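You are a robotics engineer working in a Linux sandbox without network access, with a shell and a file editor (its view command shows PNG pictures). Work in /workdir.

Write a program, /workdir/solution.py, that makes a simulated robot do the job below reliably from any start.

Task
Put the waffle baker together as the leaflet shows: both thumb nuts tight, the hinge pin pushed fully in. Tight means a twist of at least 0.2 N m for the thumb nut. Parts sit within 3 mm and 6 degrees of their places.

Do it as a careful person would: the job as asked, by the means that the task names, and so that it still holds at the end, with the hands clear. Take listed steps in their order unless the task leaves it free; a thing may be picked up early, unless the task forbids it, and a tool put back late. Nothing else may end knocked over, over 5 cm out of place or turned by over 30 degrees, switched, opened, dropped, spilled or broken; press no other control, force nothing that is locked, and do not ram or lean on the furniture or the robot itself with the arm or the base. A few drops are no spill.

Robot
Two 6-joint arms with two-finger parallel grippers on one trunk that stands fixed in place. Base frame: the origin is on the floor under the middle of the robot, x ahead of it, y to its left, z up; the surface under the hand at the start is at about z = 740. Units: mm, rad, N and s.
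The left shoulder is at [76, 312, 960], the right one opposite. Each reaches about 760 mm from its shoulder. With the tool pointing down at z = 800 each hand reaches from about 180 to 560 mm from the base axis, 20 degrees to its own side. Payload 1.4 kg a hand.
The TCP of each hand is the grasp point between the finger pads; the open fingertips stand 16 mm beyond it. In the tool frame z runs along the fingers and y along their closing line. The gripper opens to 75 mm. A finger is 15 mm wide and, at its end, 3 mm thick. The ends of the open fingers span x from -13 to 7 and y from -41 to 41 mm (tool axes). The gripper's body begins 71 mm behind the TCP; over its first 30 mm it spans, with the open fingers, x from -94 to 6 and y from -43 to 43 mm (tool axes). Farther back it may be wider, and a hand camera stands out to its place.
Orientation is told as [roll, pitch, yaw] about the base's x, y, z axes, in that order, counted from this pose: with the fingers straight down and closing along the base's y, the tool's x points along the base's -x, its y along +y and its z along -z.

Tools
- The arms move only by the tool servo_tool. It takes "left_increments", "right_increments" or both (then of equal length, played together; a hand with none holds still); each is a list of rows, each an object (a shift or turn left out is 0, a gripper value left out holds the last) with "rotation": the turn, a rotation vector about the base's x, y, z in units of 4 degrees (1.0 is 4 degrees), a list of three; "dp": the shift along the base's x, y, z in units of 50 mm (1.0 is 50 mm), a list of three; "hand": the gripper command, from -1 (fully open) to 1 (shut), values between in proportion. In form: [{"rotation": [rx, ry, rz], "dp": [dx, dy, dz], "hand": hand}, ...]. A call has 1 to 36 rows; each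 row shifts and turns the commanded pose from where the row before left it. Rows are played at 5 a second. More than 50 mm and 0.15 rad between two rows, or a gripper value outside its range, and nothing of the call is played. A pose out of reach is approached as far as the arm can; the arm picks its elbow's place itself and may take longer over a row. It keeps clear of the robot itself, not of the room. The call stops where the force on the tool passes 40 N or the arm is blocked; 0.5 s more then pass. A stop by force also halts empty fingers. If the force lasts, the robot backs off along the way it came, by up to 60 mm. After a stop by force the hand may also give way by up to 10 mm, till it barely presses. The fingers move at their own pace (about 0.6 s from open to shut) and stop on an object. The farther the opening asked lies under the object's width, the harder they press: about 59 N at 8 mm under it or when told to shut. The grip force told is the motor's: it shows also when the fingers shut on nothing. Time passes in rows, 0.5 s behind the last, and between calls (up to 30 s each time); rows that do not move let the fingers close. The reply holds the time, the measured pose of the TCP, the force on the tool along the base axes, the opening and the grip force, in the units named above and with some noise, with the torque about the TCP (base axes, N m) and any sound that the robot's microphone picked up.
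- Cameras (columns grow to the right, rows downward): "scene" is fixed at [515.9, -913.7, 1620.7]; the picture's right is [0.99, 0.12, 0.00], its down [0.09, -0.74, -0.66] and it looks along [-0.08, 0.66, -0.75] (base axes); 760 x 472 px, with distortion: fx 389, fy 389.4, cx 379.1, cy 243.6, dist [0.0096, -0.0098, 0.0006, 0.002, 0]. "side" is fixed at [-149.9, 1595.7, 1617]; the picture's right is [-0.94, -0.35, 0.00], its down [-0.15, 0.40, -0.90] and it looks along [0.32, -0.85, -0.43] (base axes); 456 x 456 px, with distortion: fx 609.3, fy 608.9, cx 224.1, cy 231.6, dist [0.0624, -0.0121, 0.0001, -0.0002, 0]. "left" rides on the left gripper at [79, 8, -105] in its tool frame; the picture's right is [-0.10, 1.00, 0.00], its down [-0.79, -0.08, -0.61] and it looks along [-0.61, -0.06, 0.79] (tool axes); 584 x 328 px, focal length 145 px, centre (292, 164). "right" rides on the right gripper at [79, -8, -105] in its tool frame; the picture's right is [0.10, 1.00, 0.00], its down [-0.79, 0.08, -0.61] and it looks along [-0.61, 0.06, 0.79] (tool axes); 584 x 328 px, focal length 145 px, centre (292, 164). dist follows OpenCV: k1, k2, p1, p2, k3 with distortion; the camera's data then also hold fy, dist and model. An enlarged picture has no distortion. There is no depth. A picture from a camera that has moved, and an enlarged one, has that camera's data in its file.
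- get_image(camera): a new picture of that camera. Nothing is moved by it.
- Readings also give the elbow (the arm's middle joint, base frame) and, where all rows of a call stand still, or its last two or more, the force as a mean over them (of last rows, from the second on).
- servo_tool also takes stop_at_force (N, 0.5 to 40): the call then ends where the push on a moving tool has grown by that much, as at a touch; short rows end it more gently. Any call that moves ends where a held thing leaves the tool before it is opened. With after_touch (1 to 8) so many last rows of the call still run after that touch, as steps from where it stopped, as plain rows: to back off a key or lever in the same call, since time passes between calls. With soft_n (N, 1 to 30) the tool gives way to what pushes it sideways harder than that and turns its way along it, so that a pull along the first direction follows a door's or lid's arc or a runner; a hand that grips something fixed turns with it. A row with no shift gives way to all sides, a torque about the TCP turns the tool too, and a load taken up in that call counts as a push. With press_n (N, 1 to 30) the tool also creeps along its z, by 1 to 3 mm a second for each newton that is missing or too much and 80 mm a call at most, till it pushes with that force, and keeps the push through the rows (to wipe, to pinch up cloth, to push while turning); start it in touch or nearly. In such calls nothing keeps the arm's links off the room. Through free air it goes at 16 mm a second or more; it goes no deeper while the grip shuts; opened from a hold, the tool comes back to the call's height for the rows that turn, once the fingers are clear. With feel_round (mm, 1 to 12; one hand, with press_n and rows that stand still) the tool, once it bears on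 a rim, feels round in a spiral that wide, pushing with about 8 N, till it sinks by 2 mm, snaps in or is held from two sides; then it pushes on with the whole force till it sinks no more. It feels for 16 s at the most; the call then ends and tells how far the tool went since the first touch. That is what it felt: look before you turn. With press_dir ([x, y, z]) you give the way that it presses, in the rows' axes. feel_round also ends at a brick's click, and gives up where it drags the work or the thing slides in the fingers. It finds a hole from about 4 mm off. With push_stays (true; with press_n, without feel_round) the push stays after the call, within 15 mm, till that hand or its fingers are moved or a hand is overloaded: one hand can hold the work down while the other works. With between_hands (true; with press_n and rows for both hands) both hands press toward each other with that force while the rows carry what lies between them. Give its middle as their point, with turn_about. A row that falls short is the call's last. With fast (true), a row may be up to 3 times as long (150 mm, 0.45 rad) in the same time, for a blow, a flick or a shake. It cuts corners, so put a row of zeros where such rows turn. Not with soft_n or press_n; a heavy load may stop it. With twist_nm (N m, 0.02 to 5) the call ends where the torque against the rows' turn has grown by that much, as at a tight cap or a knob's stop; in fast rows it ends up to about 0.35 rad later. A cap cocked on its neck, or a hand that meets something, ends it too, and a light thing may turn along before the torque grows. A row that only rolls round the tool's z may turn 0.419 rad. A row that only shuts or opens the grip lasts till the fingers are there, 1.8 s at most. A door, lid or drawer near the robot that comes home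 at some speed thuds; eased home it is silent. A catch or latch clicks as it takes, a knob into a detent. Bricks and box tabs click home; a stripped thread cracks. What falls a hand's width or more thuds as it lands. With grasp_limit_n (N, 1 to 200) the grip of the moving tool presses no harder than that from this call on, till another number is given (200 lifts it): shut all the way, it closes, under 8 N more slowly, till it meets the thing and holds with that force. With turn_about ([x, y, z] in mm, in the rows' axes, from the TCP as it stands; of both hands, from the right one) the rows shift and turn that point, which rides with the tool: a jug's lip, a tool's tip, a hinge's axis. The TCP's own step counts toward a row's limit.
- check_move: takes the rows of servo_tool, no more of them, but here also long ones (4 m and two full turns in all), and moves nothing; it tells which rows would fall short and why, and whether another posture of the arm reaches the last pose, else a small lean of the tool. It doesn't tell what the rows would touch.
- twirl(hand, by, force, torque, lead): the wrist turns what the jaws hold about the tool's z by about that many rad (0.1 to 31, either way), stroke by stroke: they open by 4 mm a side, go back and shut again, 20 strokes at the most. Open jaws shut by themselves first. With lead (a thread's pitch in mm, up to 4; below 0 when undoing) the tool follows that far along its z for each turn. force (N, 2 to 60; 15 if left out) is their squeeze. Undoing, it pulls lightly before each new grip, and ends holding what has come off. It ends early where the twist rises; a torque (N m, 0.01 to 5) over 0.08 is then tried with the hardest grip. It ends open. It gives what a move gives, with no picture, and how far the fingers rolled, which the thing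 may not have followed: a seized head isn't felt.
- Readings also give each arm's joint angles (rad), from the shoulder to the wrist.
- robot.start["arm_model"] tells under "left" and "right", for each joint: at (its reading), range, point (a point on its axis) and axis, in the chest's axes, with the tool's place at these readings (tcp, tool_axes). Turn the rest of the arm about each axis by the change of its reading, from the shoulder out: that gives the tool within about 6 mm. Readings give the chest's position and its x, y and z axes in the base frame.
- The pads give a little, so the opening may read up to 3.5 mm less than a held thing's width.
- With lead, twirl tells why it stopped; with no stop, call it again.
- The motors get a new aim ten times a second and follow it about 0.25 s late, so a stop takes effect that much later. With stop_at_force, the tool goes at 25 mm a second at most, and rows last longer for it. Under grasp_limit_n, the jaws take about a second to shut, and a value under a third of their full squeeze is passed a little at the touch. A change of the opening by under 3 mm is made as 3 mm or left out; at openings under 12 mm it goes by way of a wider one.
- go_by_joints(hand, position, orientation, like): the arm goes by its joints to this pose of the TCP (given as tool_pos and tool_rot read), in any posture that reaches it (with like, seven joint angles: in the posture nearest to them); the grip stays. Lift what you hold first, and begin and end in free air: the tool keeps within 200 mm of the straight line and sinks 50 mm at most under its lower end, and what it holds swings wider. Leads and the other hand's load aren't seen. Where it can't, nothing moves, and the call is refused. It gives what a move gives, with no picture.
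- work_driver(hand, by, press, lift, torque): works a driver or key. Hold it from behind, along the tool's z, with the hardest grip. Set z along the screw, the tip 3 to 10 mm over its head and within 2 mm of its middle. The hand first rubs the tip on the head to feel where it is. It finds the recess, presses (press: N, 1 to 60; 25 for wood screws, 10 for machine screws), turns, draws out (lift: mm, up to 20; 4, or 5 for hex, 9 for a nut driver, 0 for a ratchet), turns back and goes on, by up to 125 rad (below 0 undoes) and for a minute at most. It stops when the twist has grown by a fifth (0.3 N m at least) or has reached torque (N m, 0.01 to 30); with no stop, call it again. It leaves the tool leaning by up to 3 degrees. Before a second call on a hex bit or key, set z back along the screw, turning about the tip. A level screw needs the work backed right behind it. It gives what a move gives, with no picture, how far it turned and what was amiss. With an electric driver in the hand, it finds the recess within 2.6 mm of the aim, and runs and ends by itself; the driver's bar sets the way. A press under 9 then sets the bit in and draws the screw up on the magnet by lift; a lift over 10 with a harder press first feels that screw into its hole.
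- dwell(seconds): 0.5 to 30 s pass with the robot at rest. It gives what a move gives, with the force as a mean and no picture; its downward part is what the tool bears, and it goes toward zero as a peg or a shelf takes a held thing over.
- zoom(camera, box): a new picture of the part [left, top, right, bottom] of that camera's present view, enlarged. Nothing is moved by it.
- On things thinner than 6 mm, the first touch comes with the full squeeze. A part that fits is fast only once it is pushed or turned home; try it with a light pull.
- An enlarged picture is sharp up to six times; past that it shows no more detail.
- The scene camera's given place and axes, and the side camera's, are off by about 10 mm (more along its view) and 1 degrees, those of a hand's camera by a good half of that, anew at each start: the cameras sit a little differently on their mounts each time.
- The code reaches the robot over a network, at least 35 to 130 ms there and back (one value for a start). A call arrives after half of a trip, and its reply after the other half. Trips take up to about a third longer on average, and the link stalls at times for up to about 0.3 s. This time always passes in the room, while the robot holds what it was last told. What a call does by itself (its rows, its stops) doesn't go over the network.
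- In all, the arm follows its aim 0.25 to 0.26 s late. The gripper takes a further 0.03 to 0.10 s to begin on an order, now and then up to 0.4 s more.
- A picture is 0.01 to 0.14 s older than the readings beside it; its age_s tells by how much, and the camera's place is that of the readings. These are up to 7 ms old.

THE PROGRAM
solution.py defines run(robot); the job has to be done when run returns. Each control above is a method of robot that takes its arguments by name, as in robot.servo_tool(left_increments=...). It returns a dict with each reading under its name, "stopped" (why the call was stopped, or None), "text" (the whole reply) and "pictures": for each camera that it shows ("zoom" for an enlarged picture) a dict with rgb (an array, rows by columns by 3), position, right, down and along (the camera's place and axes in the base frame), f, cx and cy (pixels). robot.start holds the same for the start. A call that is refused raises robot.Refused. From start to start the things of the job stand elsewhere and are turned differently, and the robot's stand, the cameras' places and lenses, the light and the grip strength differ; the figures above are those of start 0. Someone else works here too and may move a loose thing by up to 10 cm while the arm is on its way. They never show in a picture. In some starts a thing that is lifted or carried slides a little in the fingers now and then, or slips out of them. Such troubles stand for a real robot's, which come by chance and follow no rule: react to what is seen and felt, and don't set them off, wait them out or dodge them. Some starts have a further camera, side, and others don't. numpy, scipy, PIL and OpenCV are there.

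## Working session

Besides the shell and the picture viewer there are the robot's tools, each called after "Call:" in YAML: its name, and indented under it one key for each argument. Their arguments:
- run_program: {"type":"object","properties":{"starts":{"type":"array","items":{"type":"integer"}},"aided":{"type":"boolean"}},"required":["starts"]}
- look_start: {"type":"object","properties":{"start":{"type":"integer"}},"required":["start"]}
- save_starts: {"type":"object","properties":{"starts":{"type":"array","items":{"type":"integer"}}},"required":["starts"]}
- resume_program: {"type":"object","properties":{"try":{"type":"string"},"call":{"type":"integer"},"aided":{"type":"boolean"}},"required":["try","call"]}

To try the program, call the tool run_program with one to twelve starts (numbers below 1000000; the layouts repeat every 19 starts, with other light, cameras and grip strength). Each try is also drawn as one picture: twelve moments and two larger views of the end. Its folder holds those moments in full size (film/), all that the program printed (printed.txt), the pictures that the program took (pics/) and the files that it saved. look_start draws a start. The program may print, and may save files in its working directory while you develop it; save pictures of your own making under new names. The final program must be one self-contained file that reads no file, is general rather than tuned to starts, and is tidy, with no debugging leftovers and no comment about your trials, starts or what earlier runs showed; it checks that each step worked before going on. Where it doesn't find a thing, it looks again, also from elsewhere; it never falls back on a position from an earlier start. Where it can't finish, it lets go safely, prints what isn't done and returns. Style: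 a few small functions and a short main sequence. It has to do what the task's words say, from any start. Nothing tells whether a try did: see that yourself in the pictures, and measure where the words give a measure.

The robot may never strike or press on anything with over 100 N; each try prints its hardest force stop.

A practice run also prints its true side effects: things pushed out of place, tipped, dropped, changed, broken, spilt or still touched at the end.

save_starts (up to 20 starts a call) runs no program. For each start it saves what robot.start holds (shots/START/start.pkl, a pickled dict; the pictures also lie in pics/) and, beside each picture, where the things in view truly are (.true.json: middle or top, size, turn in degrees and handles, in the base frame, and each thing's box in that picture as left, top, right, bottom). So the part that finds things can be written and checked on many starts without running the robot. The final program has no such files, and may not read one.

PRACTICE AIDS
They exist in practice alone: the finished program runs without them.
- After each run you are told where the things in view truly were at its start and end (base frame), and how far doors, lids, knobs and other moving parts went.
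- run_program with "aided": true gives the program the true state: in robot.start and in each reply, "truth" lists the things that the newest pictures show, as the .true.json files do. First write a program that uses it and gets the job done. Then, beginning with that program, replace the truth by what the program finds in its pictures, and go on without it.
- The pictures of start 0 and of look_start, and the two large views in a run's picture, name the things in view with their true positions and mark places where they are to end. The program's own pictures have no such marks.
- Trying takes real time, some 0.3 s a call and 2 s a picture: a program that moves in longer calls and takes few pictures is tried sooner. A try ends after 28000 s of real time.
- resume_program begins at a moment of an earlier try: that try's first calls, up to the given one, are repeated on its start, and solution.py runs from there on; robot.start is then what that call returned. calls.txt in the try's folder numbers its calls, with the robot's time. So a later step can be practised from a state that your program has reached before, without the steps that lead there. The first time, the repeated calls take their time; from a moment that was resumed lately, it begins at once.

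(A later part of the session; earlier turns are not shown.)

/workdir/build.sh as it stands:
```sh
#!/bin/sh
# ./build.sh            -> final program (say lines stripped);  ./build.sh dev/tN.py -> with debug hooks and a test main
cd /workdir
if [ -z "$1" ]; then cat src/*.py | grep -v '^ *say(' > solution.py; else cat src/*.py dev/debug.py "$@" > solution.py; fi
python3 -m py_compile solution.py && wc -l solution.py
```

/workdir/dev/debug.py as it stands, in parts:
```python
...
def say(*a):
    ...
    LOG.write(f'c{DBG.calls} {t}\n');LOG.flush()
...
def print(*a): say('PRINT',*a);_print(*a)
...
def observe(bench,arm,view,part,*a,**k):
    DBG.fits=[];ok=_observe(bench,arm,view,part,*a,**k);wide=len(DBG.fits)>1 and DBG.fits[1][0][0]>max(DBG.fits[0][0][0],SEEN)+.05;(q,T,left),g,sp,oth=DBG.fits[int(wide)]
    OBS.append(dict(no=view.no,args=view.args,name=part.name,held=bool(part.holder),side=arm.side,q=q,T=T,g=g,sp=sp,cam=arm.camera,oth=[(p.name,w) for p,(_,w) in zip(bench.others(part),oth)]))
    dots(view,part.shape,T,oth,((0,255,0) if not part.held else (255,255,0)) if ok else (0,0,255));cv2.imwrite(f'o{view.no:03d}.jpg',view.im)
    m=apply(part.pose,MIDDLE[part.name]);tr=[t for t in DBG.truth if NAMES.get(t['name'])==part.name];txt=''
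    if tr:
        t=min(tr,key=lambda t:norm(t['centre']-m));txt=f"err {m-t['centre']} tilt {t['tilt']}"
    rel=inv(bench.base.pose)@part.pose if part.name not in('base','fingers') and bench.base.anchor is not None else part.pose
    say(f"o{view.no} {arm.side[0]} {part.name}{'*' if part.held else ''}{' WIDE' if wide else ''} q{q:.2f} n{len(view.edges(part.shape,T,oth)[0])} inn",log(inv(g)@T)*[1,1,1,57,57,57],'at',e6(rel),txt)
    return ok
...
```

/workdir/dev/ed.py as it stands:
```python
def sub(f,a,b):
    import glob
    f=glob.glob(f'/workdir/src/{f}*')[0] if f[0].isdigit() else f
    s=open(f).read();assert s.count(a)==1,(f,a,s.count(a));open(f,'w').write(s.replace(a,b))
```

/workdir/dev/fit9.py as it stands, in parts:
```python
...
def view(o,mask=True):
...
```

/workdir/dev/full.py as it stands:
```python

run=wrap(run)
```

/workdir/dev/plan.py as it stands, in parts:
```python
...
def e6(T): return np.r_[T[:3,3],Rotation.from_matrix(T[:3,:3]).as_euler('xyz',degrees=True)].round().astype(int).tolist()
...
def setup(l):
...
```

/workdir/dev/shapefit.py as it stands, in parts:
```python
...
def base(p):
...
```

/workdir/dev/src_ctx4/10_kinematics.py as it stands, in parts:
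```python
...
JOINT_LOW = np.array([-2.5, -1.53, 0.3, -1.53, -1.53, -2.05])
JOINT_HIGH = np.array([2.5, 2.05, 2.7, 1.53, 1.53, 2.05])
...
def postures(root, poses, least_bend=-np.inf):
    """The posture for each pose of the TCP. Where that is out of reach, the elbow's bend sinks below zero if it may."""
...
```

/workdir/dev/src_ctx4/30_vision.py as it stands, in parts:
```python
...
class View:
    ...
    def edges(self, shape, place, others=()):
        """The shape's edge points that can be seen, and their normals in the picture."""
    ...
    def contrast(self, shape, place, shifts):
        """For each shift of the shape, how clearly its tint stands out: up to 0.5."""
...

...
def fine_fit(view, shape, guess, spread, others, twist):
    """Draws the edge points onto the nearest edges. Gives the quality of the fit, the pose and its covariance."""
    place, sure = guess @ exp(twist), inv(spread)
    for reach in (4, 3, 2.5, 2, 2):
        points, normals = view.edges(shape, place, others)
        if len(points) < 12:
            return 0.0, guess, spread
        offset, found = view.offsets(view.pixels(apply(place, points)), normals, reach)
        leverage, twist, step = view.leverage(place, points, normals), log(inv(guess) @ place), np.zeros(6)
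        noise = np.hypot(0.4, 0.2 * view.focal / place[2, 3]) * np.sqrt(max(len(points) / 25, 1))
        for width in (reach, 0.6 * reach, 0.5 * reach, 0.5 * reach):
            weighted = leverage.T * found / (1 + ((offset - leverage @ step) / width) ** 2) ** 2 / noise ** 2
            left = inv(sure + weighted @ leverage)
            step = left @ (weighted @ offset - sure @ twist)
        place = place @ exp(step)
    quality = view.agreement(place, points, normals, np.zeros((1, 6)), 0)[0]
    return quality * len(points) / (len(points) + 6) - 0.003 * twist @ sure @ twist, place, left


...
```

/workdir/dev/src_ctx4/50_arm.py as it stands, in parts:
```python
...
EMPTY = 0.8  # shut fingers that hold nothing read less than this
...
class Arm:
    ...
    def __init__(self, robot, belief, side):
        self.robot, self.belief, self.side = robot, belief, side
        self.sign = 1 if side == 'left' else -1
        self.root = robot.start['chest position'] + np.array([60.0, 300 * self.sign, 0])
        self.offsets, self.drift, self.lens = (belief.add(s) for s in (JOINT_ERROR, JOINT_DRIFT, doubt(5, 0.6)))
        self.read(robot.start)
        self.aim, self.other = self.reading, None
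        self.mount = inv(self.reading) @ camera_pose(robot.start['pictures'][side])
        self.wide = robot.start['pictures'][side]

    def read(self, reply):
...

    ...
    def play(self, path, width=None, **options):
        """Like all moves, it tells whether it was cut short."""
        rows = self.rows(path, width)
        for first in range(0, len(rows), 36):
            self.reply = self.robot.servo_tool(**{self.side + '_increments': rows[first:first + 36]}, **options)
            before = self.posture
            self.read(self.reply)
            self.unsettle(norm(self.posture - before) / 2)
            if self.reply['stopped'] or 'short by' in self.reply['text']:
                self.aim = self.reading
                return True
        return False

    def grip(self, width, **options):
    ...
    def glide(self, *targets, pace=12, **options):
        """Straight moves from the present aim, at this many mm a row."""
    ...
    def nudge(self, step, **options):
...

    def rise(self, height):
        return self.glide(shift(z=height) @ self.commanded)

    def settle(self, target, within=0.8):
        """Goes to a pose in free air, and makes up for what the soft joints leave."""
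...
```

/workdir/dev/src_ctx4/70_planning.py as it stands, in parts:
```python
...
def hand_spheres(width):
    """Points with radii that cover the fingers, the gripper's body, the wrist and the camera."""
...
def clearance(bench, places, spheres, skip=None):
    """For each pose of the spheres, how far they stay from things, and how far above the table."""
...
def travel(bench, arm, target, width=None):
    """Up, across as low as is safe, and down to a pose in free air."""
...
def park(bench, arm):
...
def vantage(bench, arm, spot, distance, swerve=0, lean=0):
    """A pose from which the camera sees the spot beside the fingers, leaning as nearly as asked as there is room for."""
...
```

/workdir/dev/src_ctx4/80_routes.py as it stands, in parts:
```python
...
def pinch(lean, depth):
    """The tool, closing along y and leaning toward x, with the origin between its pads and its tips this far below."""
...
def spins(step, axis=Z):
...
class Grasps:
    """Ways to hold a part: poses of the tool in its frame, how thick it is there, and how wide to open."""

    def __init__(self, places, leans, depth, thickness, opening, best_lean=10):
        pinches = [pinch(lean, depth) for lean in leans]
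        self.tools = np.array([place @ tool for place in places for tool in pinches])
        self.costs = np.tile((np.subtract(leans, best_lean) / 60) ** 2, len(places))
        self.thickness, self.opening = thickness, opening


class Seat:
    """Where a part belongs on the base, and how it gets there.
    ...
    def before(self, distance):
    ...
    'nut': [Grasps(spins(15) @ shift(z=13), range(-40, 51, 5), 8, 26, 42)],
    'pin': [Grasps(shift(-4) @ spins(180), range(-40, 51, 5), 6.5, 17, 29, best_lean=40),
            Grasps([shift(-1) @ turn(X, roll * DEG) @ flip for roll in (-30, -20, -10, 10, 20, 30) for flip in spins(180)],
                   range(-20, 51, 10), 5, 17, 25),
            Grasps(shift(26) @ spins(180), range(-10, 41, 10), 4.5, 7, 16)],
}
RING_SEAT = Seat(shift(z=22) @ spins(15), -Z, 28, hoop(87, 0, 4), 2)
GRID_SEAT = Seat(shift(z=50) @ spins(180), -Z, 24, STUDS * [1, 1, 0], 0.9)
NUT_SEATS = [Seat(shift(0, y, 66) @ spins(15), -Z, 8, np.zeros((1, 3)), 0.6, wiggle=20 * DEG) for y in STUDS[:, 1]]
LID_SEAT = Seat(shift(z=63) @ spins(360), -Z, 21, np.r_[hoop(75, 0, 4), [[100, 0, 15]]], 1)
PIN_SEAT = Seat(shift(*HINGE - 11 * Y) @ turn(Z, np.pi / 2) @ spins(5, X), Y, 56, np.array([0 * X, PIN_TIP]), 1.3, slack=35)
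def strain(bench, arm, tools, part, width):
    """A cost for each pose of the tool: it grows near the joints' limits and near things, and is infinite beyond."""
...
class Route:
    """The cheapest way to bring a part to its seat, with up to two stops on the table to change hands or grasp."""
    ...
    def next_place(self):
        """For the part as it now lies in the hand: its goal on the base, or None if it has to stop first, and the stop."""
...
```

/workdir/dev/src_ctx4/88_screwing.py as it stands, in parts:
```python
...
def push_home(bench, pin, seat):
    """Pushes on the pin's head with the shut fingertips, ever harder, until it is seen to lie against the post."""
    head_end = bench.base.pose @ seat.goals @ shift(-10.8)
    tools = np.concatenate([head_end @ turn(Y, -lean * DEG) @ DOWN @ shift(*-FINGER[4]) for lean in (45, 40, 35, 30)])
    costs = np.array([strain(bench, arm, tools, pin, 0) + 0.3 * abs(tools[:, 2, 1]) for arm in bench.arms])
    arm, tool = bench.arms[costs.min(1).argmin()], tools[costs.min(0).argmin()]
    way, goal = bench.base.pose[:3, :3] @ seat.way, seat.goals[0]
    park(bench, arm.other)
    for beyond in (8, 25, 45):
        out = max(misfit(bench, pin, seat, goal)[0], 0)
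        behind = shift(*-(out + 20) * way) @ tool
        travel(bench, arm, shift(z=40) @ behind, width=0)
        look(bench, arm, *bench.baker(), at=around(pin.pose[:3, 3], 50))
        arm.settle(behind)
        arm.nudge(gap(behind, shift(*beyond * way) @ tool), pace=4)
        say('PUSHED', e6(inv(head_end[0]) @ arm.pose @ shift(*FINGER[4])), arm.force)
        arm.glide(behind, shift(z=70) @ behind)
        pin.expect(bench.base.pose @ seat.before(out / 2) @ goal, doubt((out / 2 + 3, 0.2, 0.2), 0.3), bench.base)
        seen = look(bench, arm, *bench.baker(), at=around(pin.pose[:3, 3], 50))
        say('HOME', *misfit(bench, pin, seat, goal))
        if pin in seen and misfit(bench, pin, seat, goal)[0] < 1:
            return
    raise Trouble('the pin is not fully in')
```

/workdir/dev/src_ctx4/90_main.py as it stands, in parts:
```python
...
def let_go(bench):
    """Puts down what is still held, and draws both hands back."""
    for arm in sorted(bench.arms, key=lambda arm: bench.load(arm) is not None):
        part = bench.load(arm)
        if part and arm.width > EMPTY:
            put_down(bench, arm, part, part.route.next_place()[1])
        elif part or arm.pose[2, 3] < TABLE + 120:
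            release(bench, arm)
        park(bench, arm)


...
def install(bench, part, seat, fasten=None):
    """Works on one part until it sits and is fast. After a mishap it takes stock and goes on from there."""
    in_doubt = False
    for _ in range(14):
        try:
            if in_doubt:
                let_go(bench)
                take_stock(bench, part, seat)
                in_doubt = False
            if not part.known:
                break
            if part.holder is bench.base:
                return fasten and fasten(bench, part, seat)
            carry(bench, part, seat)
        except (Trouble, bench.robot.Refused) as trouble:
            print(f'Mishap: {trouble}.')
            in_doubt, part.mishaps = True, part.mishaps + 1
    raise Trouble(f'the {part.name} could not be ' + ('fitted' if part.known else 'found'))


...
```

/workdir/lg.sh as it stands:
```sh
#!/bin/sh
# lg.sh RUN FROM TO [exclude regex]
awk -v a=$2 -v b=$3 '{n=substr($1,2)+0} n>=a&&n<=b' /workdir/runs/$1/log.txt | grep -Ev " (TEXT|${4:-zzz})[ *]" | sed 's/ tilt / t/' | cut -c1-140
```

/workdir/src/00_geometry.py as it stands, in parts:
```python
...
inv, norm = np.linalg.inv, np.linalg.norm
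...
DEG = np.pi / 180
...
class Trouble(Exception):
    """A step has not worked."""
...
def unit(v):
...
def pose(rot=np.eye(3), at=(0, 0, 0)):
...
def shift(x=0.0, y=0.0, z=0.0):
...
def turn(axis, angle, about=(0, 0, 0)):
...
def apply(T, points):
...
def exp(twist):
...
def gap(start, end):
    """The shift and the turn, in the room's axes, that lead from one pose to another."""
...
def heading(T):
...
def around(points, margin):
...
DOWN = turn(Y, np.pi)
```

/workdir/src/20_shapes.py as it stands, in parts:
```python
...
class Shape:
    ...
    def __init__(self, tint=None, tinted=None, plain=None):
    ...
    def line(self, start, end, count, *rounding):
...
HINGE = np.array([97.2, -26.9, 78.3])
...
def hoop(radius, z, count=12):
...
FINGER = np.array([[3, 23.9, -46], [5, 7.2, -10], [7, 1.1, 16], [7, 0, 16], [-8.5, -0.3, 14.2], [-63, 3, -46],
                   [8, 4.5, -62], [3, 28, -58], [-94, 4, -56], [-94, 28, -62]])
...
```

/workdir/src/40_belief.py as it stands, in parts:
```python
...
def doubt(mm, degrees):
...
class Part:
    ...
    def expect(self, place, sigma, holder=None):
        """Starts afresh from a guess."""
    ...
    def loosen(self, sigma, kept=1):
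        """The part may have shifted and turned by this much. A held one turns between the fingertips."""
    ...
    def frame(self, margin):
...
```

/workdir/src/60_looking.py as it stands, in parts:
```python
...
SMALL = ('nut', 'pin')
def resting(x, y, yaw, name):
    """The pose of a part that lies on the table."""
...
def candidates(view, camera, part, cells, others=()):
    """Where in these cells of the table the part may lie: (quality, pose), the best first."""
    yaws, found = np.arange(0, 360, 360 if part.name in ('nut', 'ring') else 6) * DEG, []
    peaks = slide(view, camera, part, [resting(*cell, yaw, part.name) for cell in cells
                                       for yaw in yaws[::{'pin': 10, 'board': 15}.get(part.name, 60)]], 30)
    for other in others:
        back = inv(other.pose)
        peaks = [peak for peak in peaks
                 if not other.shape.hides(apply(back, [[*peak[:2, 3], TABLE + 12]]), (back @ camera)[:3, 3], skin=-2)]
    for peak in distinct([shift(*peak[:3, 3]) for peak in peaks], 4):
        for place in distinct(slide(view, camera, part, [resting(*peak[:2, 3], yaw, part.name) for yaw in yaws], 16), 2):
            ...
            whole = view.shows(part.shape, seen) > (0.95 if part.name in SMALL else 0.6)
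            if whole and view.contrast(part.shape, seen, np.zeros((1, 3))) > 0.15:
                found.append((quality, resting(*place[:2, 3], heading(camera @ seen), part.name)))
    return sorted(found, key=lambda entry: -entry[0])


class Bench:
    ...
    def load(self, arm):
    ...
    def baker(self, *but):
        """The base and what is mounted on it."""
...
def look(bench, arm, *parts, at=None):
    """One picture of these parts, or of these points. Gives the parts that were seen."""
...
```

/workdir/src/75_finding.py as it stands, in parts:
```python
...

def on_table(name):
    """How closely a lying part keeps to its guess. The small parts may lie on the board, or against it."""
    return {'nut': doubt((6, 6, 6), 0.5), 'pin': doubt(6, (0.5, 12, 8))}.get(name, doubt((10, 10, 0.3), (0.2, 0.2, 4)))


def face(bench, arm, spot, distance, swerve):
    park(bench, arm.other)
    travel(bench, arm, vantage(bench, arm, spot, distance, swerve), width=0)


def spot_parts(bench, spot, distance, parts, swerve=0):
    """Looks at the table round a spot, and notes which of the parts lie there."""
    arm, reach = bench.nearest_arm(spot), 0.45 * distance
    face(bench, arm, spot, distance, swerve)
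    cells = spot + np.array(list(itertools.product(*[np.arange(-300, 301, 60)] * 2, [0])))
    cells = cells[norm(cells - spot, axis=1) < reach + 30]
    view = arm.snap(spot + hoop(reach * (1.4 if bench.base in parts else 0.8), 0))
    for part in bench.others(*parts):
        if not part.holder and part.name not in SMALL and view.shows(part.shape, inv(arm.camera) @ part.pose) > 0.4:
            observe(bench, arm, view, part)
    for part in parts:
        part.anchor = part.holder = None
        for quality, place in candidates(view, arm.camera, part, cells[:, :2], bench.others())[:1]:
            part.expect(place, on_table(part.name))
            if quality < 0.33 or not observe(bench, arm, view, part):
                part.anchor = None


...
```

```bash
cd /workdir && python3 - <<'EOF'
exec(open('/workdir/dev/ed.py').read())
sub('80',"""    'pin': [Grasps(shift(-4) @ spins(180), range(-40, 51, 5), 6.5, 17, 29, best_lean=40),
            Grasps([shift(-1) @ turn(X, roll * DEG) @ flip for roll in (-30, -20, -10, 10, 20, 30) for flip in spins(180)],
                   range(-20, 51, 10), 5, 17, 25),
            Grasps(shift(26) @ spins(180), range(-10, 41, 10), 4.5, 7, 16)],""","""    'pin': [Grasps(shift(-2) @ spins(180), range(-40, 31, 5), 6.5, 17, 29),
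            Grasps([shift(-1) @ turn(X, roll * DEG) @ flip for roll in (-30, -20, -10, 10, 20, 30) for flip in spins(180)],
                   range(-20, 31, 10), 5, 17, 26),
            Grasps(shift(26) @ spins(180), range(-10, 31, 10), 4.5, 7, 17)],""")
sub('80',"""    def __init__(self, places, leans, depth, thickness, opening, best_lean=10):""","""    def __init__(self, places, leans, depth, thickness, opening):""")
sub('80',"np.subtract(leans, best_lean)","np.subtract(leans, 10)")
sub('80',"RING_SEAT = Seat(shift(z=22) @ spins(15), -Z, 28, hoop(87, 0, 4), 2)","RING_SEAT = Seat(shift(z=22) @ spins(15), unit(0.06 * X - Z), 68, np.array([0 * Z, 40 * Z]), 2.5)")
sub('80',"LID_SEAT = Seat(shift(z=63) @ spins(360), -Z, 21, np.r_[hoop(75, 0, 4), [[100, 0, 15]]], 1)","LID_SEAT = Seat(shift(z=63) @ spins(360), -Z, 21, np.array([0 * Z, 30 * Z, [100, 0, 15]]), 1.1)")
EOF
timeout 550 python3 dev/plan.py 2>&1 | sed 's/ring:.*pin:/pin:/' 
```

```text
0 pin:L10(0.0)>320,30>R20(0.0)(0.6) 26s
1 pin:L14(0.1)>320,80>R-20(0.1)(2.5) 28s
2 pin:L-10(0.3)>420,330>L22(0.0)(0.7) 35s
3 pin:L20s(0.0)>370,-120>R-14(0.0)(1.4) 28s
4 pin:L14(0.3)>320,80>R30(0.0)(1.5) 28s
5 pin:L14(0.1)>320,-20>R15(0.0)(0.4) 26s
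6 pin:L10s(0.2)>320,80>R20(0.0)(0.6) 26s
7 pin:L10s(0.0)>320,130>R30(0.0)(1.2) 27s
8 pin:L14(0.0)>420,380>L14(0.0)(2.0) 28s
9 pin:L14(0.0)>320,-20>R15(0.0)(0.3) 25s
10 pin:L-10(0.4)>270,80>R15(0.0)(0.4) 28s
11 pin:L10s(0.1)>320,180>R30(0.1)(1.2) 31s
12 pin:L-31(4.9)>320,30>R30(0.0)(1.2) 29s
13 pin:L0(0.0)>320,80>R-22(0.0)(2.3) 30s
14 pin:L10s(0.0)>320,80>R-22(0.0)(2.1) 27s
15 pin:L20s(0.0)>370,80>R-22(0.0)(1.4) 25s
16 pin:L10s(0.1)>370,30>R-22(0.0)(2.6) 28s
17 pin:L14(0.1)>320,80>R30(0.0)(1.4) 28s
18 pin:L10(0.1)>270,30>R5(0.0)(0.8) 27s
```

```bash
cd /workdir && cat > dev/pinplan.py <<'EOF'
__name__='x'
exec(open('/workdir/dev/plan.py').read())
np.set_printoptions(precision=2)
for l in map(int,sys.argv[1:]):
    b=setup(l)
    for p,seat in zip([b.ring,b.grid,*b.nuts,b.lid],[RING_SEAT,GRID_SEAT,*NUT_SEATS,LID_SEAT]): p.expect(b.base.pose@seat.goals[0],doubt(1,1),b.base)
    print(l,e6(b.base.pose),'hinge',apply(b.base.pose,HINGE).round())
    seat=PIN_SEAT
    for a in b.arms:
      s=''
      for ln in range(-20,51,10):
        g=shift(-2)@pinch(ln,6.5)
        T=(b.base.pose@[seat.before(seat.depth+15)@seat.goals,seat.goals])@g
        c=strain(b,a,T,b.pin,21).max(0);k=c.argmin();P=postures(a.root,T[:,k])
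        room=np.minimum(P-JOINT_LOW,JOINT_HIGH-P).min(0)
        s+=f' | {ln}: {c[k]:.1f} j{room.argmin()}:{room.min():.2f} f{clearance(b,T[:,k],hand_spheres(21),b.pin)[0].min():.0f} r{(k*5+180)%360-180}' if c[k]<99 else f' | {ln}: -'
      print('  ',a.side[0],s)
EOF
python3 dev/pinplan.py 1 13 16 8 3 0
```

```text
1 [578, 94, 740, 0, 0, 6] hinge [677.  77. 818.]
   l  | -20: - | -10: - | 0: - | 10: - | 20: - | 30: - | 40: - | 50: -
   r  | -20: - | -10: - | 0: - | 10: - | 20: - | 30: 5.1 j2:0.30 f-3 r-50 | 40: 1.5 j2:0.21 f2 r-45 | 50: 1.4 j2:0.22 f3 r-45
13 [556, 110, 740, 0, 0, 9] hinge [656.  98. 818.]
   l  | -20: - | -10: - | 0: - | 10: - | 20: - | 30: - | 40: - | 50: -
   r  | -20: - | -10: - | 0: - | 10: - | 20: - | 30: 5.1 j2:0.38 f-3 r-50 | 40: 1.3 j2:0.29 f2 r-45 | 50: 1.2 j2:0.30 f3 r-45
16 [583, 96, 740, 0, 0, 0] hinge [680.  69. 818.]
   l  | -20: - | -10: - | 0: - | 10: - | 20: - | 30: - | 40: - | 50: -
   r  | -20: - | -10: - | 0: - | 10: - | 20: - | 30: 5.1 j2:0.31 f-3 r-50 | 40: 1.3 j2:0.29 f2 r-45 | 50: 1.2 j2:0.35 f3 r-45
8 [543, 67, 740, 0, 0, -5] hinge [637.  31. 818.]
   l  | -20: - | -10: - | 0: 3.9 j5:0.07 f-1 r-35 | 10: - | 20: - | 30: - | 40: - | 50: -
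   r  | -20: - | -10: - | 0: - | 10: - | 20: 3.1 j2:0.41 f-0 r-40 | 30: 2.7 j2:0.29 f0 r-30 | 40: 1.2 j5:0.83 f2 r-45 | 50: 1.1 j5:0.82 f3 r-45
3 [552, 71, 740, 0, 0, 10] hinge [652.  61. 818.]
   l  | -20: - | -10: - | 0: - | 10: - | 20: - | 30: - | 40: - | 50: -
   r  | -20: - | -10: - | 0: - | 10: - | 20: 3.5 j2:0.13 f-0 r-40 | 30: 3.5 j2:0.29 f-1 r-40 | 40: 1.3 j2:0.51 f2 r-45 | 50: 1.1 j2:0.49 f3 r-45
0 [528, -31, 740, 0, 0, -6] hinge [622. -68. 818.]
   l  | -20: - | -10: - | 0: - | 10: - | 20: - | 30: - | 40: - | 50: -
   r  | -20: - | -10: - | 0: 3.6 j2:0.39 f-1 r-35 | 10: 1.5 j2:0.27 f2 r-25 | 20: 0.6 j2:0.30 f4 r-20 | 30: 1.1 j2:0.66 f3 r-25 | 40: 1.2 j5:0.76 f2 r-30 | 50: 1.1 j5:0.69 f3 r-45
```

```bash
cd /workdir && ./lg.sh 026_start21 519 545 'base|ring|grid|nut|lid' | head -30; grep -h "ROUTE pin" runs/026_start*/log.txt runs/025_start4/log.txt | head -40 | cut -c1-70 | paste - - | head -20
```

```text
c521 DONE lid
c521 ROUTE pin left [26.5 0 13.5 0 10 0]
c523 o252 l pin q0.37 n123 inn [-0.2 1.7 2.6 0 1.4 -1.8] at [-74 404.7 16.7 -0.2 -1.9 97.9] err [0.3 2.2 3.4] t5
c527 o253 l pin q0.39 n123 inn [1.1 0.4 1.5 0 0.4 -0.3] at [-74.1 404.7 17.4 -0.2 -1.5 97.8] err [0.2 2.2 3.9] t5
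c530 DOWN [1.2 -0.4 -0.8 0.2 -0.1 0.2] [-0.9 0.4 0.4]
c531 GRIP 0.00 [1.4 -0.4 -2.1 0.2 0.1 0.2] [0.2 -0.1 3]
c531 PRINT Mishap: the fingers have missed the pin.
c538 o255 l board q0.75 n80 inn [-2.4 -1.2 -2.2 -0.2 0.2 0] at [-56.2 430.9 0.2 -2.6 0.2 -99.2] err [3.9 1 0.7] t0
c538 o255 l pin q0.38 n124 inn [-2.1 5.9 9.3 0 -10.3 1.3] at [-70.2 407.9 11.6 -0.2 -5.3 101.7] err [2.9 4 -0.2] t5
c540 o256 l board WIDE q0.78 n61 inn [-0.4 -3 0.5 1.2 -0.3 -0.1] at [-59.4 431.8 0.2 -1.5 -0.1 -99.1] err [0.5 1.8 0.7] t0
c540 o256 l pin q0.42 n123 inn [-2.8 2.5 11.1 0 -1.4 -2.2] at [-74.9 405.8 15 -0.4 3.6 96.6] err [0.6 2.2 -1.2] t5
c540 ROUTE pin left [-0.5 -2.5 14.3 -10.6 19.7 176.4]
c542 o257 l pin q0.42 n108 inn [-1.4 0.6 4.3 0 0 -0.5] at [-75.6 404.8 18.5 -0.4 3.6 96.3] err [0.2 1.2 2.3] t5
c521 ROUTE pin left [26.5 0 13.5 0 10 0]	c540 ROUTE pin left [-0.5 -2.5 14.3 -10.6 19.7 176.4]
c561 ROUTE pin right [-9.1 0 10.3 0 -40 0]	c633 ROUTE pin right [-7.1 5.3 9.2 -41.9 -41.6 30.8]
c659 ROUTE pin right [-7.1 5.3 9.2 -41.9 -41.6 30.8]	c687 ROUTE pin right [-9.7 0 9.1 0 -50 0]
c718 ROUTE pin right [-9.1 0 10.3 0 -40 0]	c756 ROUTE pin left [1.7 6 10.4 30.4 -8.6 175]
c769 ROUTE pin left [1.8 6.2 10.8 31.6 -17.2 169.7]	c782 ROUTE pin left [1.7 6 10.4 30.4 -8.6 175]
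c531 ROUTE pin left [1.1 0 10.3 0 -40 180]	c550 ROUTE pin right [-9.5 0 9.8 0 -45 0]
c598 ROUTE pin right [-9.5 0 9.8 0 -45 0]	c619 ROUTE pin right [-9.5 0 9.8 0 -45 0]
c634 ROUTE pin right [-7.1 -1.8 10.5 15.3 -49 -11.7]	c657 ROUTE pin right [-1.2 2.3 12.8 10.2 9.8 -178.2]
c672 ROUTE pin right [-7.1 -1.8 10.5 15.3 -49 -11.7]	c491 ROUTE pin left [-3.7 2.1 11.8 -10.2 -9.8 1.8]
c513 ROUTE pin right [-9.1 0 10.3 0 -40 0]	c671 ROUTE pin right [-8.1 0 11 0 -25 0]
c738 ROUTE pin right [-8.7 0 10.6 0 -35 0]	c779 ROUTE pin right [-8.7 0 10.6 0 -35 0]
c805 ROUTE pin right [-9.5 0 9.8 0 -45 0]	c426 ROUTE pin left [1.7 2.1 11.8 10.2 -9.8 178.2]
c447 ROUTE pin right [-9.1 0 10.3 0 -40 0]	c520 ROUTE pin right [-9.1 0 10.3 0 -40 0]
c552 ROUTE pin right [-8.7 0 10.6 0 -35 0]	c664 ROUTE pin right [-8.1 0 10.9 0 -20 0]
c685 ROUTE pin right [-8.1 0 10.9 0 -30 0]	c387 ROUTE pin left [-0.5 5 13.6 21.2 18.7 -172.9]
c406 ROUTE pin right [-9.1 0 10.3 0 -40 0]	c650 ROUTE pin right [-7.1 5.3 9.2 -41.9 -41.6 30.8]
c189 ROUTE pin left [1.7 -2.1 11.8 -10.2 -9.8 -178.2]	c209 ROUTE pin right [-9.1 0 10.3 0 -40 0]
```

```bash
cd /workdir && ./lg.sh 026_start25 312 345 'base|ring|grid|lid|board' | head -40; sed -n 318,330p runs/026_start25/calls.txt | cut -c1-200; cat runs/026_start25/printed.txt | cut -c1-400 | head -20
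```

```text
c312 o141 l nut q0.56 n63 inn [1.2 0.1 -1.4 -0.4 -0.2 0] at [-283.1 328.5 -2.2 -0.1 -0.3 5.6] err [-10.4 4.6 -0.3] t0
c312 ROUTE nut right [0 -4.7 22.1 0 -35 90]
c315 o142 r nut q0.52 n76 inn [-1.6 1.4 9.9 0.5 0.2 0.1] at [-284.7 328.7 3.4 -0.1 -0.2 5.6] err [-11.8 4.8 5.3] t0
c319 o143 r nut q0.50 n78 inn [-0.5 -1 1.3 0.1 0.2 0.1] at [-284.7 328.5 3.9 -0.1 -0.2 5.6] err [-11.9 4.6 5.8] t0
c323 DOWN [-0.8 0.7 0.9 -0.1 0.2 0] [-1.5 -2.1 0.9]
c324 GRIP 24.40 [-1.2 1.2 0.7 0 0 -0.1] [2 3.8 2]
c326 o144 r nut* q0.56 n47 inn [-1.5 0.2 1.2 0.5 0.3 0] at [-286.4 327.5 26.9 -0.1 0 5.7] err [-12.5 5.7 7.9] t0
c326 HELD 24.40 [0.2 1.1 -1 -0.5 -0.3 0]
c327 STOP stopped in row 5 (right hand): the held thing left the tool; the commanded pose is now the measured one
c327 PRINT Mishap: the right hand was stopped on its way.
318 535.4 s servo_tool
319 535.5 s zoom
320 536.6 s servo_tool
321 537.4 s servo_tool
322 538.5 s servo_tool
323 540.1 s servo_tool
324 541.3 s servo_tool
325 542.5 s servo_tool
326 542.6 s zoom
327 544.9 s servo_tool
328 546.1 s servo_tool
329 547.9 s servo_tool
330 554.3 s servo_tool
Mishap: the left hand was stopped on its way.
Mishap: the nut is not where it was.
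Mishap: the right hand was stopped on its way.
Giving up, as the nut could not be found. Not done: right thumb nut, lid, hinge pin.
```

```bash
cd /workdir && ./lg.sh 026_start25 183 200 'base|ring|grid|lid|board' | head -24; ./lg.sh 026_start25 284 312 'base|ring|grid|lid|board' | head; ls runs/026_start25 | grep -v '^o[0-9]' | head -20; python3 mont.py v/a.png 2 1 runs/026_start25/o143.jpg runs/026_start25/o144.jpg
```

```text
c185 DONE grid
c185 ROUTE nut left [-4.2 2.4 22.5 0 -25 -30]
c188 o95 l nut q0.52 n41 inn [-4.6 -2.1 0.5 0.5 0.6 -0.1] at [16.9 366.4 -3 0 0 4.4] err [-8 4.6 -1.9] t0
c191 o96 l nut q0.47 n42 inn [-0.3 -0.2 0.2 0.2 0 -0.1] at [16.7 366.4 -2.9 0 0 4.4] err [-8.2 4.5 -1.7] t0
c194 DOWN [0.3 -0.7 -0.4 -0.2 -0.2 0] [-3.4 -0.1 0.7]
c195 GRIP 24.40 [-0.5 0.3 -0.3 -0.2 -0.3 0] [-3.6 0.5 -0.2]
c197 o97 l nut* q0.55 n43 inn [-0.3 0.5 0.5 0.2 -0.2 0] at [15.3 366.2 19.6 0.2 0.1 4.3] err [-8.5 4.4 -1.3] t0
c197 HELD 24.40 [0.5 -0.2 0.3 -0.1 -0.1 0.1]
c199 o98 l nut* q0.49 n43 inn [-0.2 0.1 0.2 0 0 0] at [-1.2 98.8 92.9 0.1 0.3 -0.2] err [-7 3.8 2.6] t1
c284 STOP stopped in row 4 (left hand): the torque grew by the amount asked; the commanded pose is now the measured one
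c284 TURN 18 -0.08 True -18.13 24.40 [-24 -18 -37]
c286 DONE left thumb nut
c286 ROUTE nut left [-3.5 2 22.3 0 -15 -30]
c288 o131 l nut q0.04 n70 inn [0.5 3.2 -2.9 0.2 0.1 0.1] at [21.9 364.9 -0.1 0 -0.2 4.9] err [30.1 264.8 -59.4] t0
c288 PRINT Mishap: the nut is not where it was.
c310 o140 l nut q0.54 n70 inn [2.2 -1 -1.3 -0.2 0 0] at [-283 329.2 -1.3 -0.1 -0.3 4.3] err [-10.2 5.2 0.6] t0
c312 o141 l nut q0.56 n63 inn [1.2 0.1 -1.4 -0.4 -0.2 0] at [-283.1 328.5 -2.2 -0.1 -0.3 5.6] err [-10.4 4.6 -0.3] t0
c312 ROUTE nut right [0 -4.7 22.1 0 -35 90]
calls.txt
film
film.png
log.txt
obs.pkl
pics
printed.txt
solution.py
states.pkl
```

View /workdir/v/a.png

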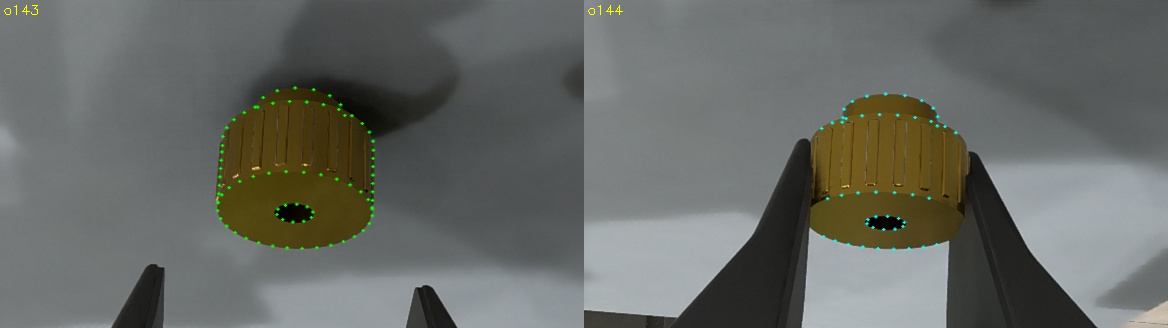

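```bash
cd /workdir && cat > src/85_handling.py <<'EOF'


# ---------------------------------------------------------------- handling the parts

def tool_for(part, place):
    """Where the hand must be for the part that it holds to be at this place."""
    return place @ inv(part.pose) @ part.holder.pose


def gripped(arm, grasps):
    return max(grasps.thickness - 4, EMPTY) < arm.width < grasps.thickness + 3


def misfit(bench, part, seat):
    """How far the part has yet to go along its way in, and how far its marks are out of line."""
    errors = apply(inv(bench.base.pose) @ part.pose, seat.marks) - [apply(goal, seat.marks) for goal in seat.goals]
    return -(errors @ seat.way).mean(), norm(np.cross(errors, seat.way), axis=-1).max(1).min()


def sits(bench, part, seat):
    distance, miss = misfit(bench, part, seat)
    say('SITS', part.name, distance, miss)
    return distance < seat.slack and miss < 2.7 + 0.15 * seat.slack


def lift(bench, arm, part, seat):
    """Lifts the held part; one that is in its seat is first drawn out of it."""
    distance, miss = misfit(bench, part, seat)
    if distance < seat.depth and miss < 12:
        arm.glide(arm.pose, shift(*bench.base.pose[:3, :3] @ seat.way * (distance - seat.depth - 8)) @ arm.pose, pace=6)
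    arm.glide(shift(z=25) @ arm.commanded)


def check_hold(bench, arm, part):
    if arm.width < EMPTY or not look(bench, arm, part):
        raise Trouble(f'the {part.name} has slipped')


def take(bench, arm, part, grasps, grasp):
    park(bench, arm.other)
    travel(bench, arm, shift(z=45) @ part.pose @ grasp, grasps.opening)
    for height in (24, 20):
        if not look(bench, arm, part):
            raise Trouble(f'the {part.name} is not where it was')
        arm.settle(shift(z=height) @ part.pose @ grasp)
    arm.nudge(gap(arm.pose, part.pose @ grasp), pace=5, stop_at_force=20)
    say('DOWN', e6(inv(part.pose @ grasp) @ arm.pose), arm.force)
    arm.grip(0)
    say('GRIP', arm.width, e6(inv(part.pose @ grasp) @ arm.pose), arm.force)
    if not gripped(arm, grasps):
        raise Trouble(f'the fingers have missed the {part.name}')
    part.expect(part.pose, doubt(2, 3), arm)


def release(bench, arm, holder=None):
    """Takes the load off the fingers, opens them a little and draws them back."""
    arm.play([arm.pose, arm.width + (4.5 if arm.width < 6 else 11)])
    part = bench.load(arm)
    if part:
        part.expect(part.pose, doubt(2, 2), holder)
    arm.glide(shift(z=25) @ arm.commanded @ shift(z=-5), shift(z=45) @ arm.commanded @ shift(z=-15))


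def put_down(bench, arm, part, place):
    travel(bench, arm, tool_for(part, shift(z=25) @ place))
    look(bench, arm, part)
    arm.settle(tool_for(part, shift(z=10) @ place), within=1.5)
    arm.nudge(gap(arm.pose, tool_for(part, shift(z=-3) @ place)), pace=4, stop_at_force=20)
    release(bench, arm)
    lay(bench, part, part.pose)
    look(bench, arm, part)


def post_observer(bench, arm, part, seat):
    """Brings the free hand's camera to the seat, and takes stock of the baker with both cameras."""
    spot = apply(bench.base.pose @ seat.goals[0], seat.marks).mean(0)
    travel(bench, arm.other, vantage(bench, arm.other, spot, 290, lean=55 if part.name == 'nut' else 35), width=0)
    for mounted in bench.baker(part):
        mounted.loosen(doubt((0.7, 0.7, 0.1), (0.05, 0.05, 0.4)))
    if not any([look(bench, eye, *bench.baker(part)) for eye in (arm, arm.other)]):
        raise Trouble('the base is not where it was')


def watch(bench, arm, part):
    """Sees from two sides how the part stands to the baker. Tells whether it was seen."""
    for wider in (1, 4):
        part.loosen(wider * doubt(0.4, 0.4))
        if any([part in look(bench, eye, *bench.baker(part), part, at=part.frame(18)) for eye in (arm, arm.other)]):
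            return True
    return False


def insert(bench, arm, part, seat, goal):
    """Steers the part into its seat by sight, step by step, and backs off where it catches."""
    way = bench.base.pose[:3, :3] @ seat.way
    for count in range(40):
        if arm.width < EMPTY or not watch(bench, arm, part):
            break
        distance, miss = misfit(bench, part, seat)
        pressed, inside = gap(arm.pose, arm.commanded)[:3] @ way, distance < seat.depth - 1.2
        say('INS', count, 'd', distance, 'miss', miss, 'pressed', pressed, arm.force)
        astray = inside and miss > seat.play + 3.5
        if not astray and (distance < 0.5 or distance < 1.5 and pressed > 2 or distance < seat.slack and pressed > 20):
            return
        if astray or pressed > (25 if part.name == 'pin' else 7):
            wanted = seat.depth + 3
        elif inside:
            wanted = max(distance - min(seat.depth / 3, 14), -2)
            goal = goal @ turn(Z, seat.wiggle * (-1) ** count)
        elif miss > seat.play * (1 + count / 30):
            wanted = np.clip(distance - 0.5, seat.depth + 1, seat.depth + 3 + min(miss, 8))
        else:
            wanted = min(distance - 2.5, seat.depth + 3)
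        step = gap(arm.pose, tool_for(part, bench.base.pose @ seat.before(distance) @ goal))
        arm.nudge(0.7 * step + np.r_[(distance - wanted) * way, 0, 0, 0], pace=20 if inside and seat.wiggle else 4)
    lift(bench, arm, part, seat)
    raise Trouble(f'the {part.name} has not gone in')


def carry(bench, part, seat):
    """Takes the part to its seat, or to a stop on the table on the way there."""
    route = part.route = Route(bench, part, seat)
    arm = route.arm
    say('ROUTE', part.name, arm.side, e6(route.grasp @ DOWN))
    take(bench, arm, part, route.grasps, route.grasp)
    lift(bench, arm, part, seat)
    check_hold(bench, arm, part)
    say('HELD', arm.width, e6(inv(part.pose) @ arm.pose @ inv(route.grasp)))
    goal, stop = route.next_place()
    if goal is None:
        say('STAGE', e6(stop))
        return put_down(bench, arm, part, stop)
    travel(bench, arm, tool_for(part, bench.base.pose @ seat.before(seat.depth + 18) @ goal))
    check_hold(bench, arm, part)
    post_observer(bench, arm, part, seat)
    insert(bench, arm, part, seat, goal)
    release(bench, arm, bench.base)
    if not (watch(bench, arm, part) and sits(bench, part, seat)):
        raise Trouble(f'the {part.name} does not sit')
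EOF
python3 - <<'EOF'
exec(open('/workdir/dev/ed.py').read())
sub('50',"""    def rise(self, height):
        return self.glide(shift(z=height) @ self.commanded)

""","")
sub('50',"""                self.aim = self.reading
                return True
        return False
""","""                self.aim, self.stops = self.reading, self.stops + 1
                return True
        self.stops = 0
        return False
""")
sub('50',"self.aim, self.other = self.reading, None","self.aim, self.other, self.reply, self.stops = self.reading, None, None, 0")
sub('75',"""def on_table(name):
    \"\"\"How closely a lying part keeps to its guess. The small parts may lie on the board, or against it.\"\"\"
    return {'nut': doubt((6, 6, 6), 0.5), 'pin': doubt(6, (0.5, 12, 8))}.get(name, doubt((10, 10, 0.3), (0.2, 0.2, 4)))
""","""def lay(bench, part, place):
    \"\"\"Notes that a part lies about there on the table. A small one may lie on the board, or against it.\"\"\"
    part.expect(resting(*place[:2, 3], heading(place), part.name), doubt((8, 8, 0.3), (0.2, 0.2, 5)))
    board = bench.board
    if part.name in SMALL and not (board.known and board.shape.distance(apply(inv(board.pose), part.frame(0))).min() > 12):
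        part.loosen(doubt((0, 0, 6), (0, 12 * (part is bench.pin), 0)))
""")
sub('75',"            part.expect(place, on_table(part.name))\n","            lay(bench, part, place)\n")
sub('60',"""            if whole and view.contrast(part.shape, seen, np.zeros((1, 3))) > 0.15:""","""            taken = any(other.name == part.name and norm(gap(other.pose, place)[:2]) < 23 for other in others)
            if whole and not taken and view.contrast(part.shape, seen, np.zeros((1, 3))) > 0.15:""")
sub('88',"""    park(bench, arm.other)
    for beyond in (8, 25, 45):
        out = max(misfit(bench, pin, seat, goal)[0], 0)
        behind = shift(*-(out + 20) * way) @ tool
        travel(bench, arm, shift(z=40) @ behind, width=0)
        look(bench, arm, *bench.baker(), at=around(pin.pose[:3, 3], 50))
        arm.settle(behind)
        arm.nudge(gap(behind, shift(*beyond * way) @ tool), pace=4)
        say('PUSHED', e6(inv(head_end[0]) @ arm.pose @ shift(*FINGER[4])), arm.force)
        arm.glide(behind, shift(z=70) @ behind)
        pin.expect(bench.base.pose @ seat.before(out / 2) @ goal, doubt((out / 2 + 3, 0.2, 0.2), 0.3), bench.base)
        seen = look(bench, arm, *bench.baker(), at=around(pin.pose[:3, 3], 50))
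        say('HOME', *misfit(bench, pin, seat, goal))
        if pin in seen and misfit(bench, pin, seat, goal)[0] < 1:
            return
""","""    for beyond, enough in ((10, 1), (25, 1.5), (45, 2)):
        out = max(misfit(bench, pin, seat)[0], 0)
        behind = shift(*-(out + 20) * way) @ tool
        park(bench, arm.other)
        travel(bench, arm, shift(z=40) @ behind, width=0)
        post_observer(bench, arm, pin, seat)
        arm.settle(behind)
        arm.nudge(gap(behind, shift(*beyond * way) @ tool), pace=4)
        say('PUSHED', e6(inv(head_end[0]) @ arm.pose @ shift(*FINGER[4])), arm.force)
        arm.glide(behind, shift(z=70) @ behind)
        pin.expect(bench.base.pose @ seat.before(out / 2) @ seat.goals[0], doubt((out / 2 + 3, 0.2, 0.2), 0.3), bench.base)
        seen = watch(bench, arm, pin)
        say('HOME', *misfit(bench, pin, seat))
        if seen and misfit(bench, pin, seat)[0] < enough:
            return
""")
sub('88',"    way, goal = bench.base.pose[:3, :3] @ seat.way, seat.goals[0]\n","    way = bench.base.pose[:3, :3] @ seat.way\n")
sub('90',"        if part and arm.width > EMPTY:\n","        if part and arm.width > EMPTY and arm.stops < 2:\n")
sub('90',"            if in_doubt:\n","            if in_doubt or not part.known:\n")
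sub('dev/debug.py' if False else '/workdir/dev/debug.py',"DBG.fits=[];ok=","DBG.fits=[];ok=")
EOF
grep -n "\.rise(\|on_table" src/*.py; ./build.sh dev/full.py
```

```text
1436 solution.py
```

```bash
cd /workdir && python3 - <<'EOF'
exec(open('/workdir/dev/ed.py').read())
sub('30',"    place, sure = guess @ exp(twist), inv(spread)\n","    place, sure, expected = guess @ exp(twist), inv(spread), len(view.edges(shape, guess, others)[0])\n")
sub('30',"quality * len(points) / (len(points) + 6) -","quality * len(points) / (max(len(points), expected) + 6) -")
sub('80',"Grasps(shift(-2) @ spins(180), range(-40, 31, 5), 6.5, 17, 29)","Grasps(shift(-3) @ spins(180), range(-40, 41, 5), 6.5, 17, 29)")
EOF
./build.sh dev/full.py
```

```text
1436 solution.py
```

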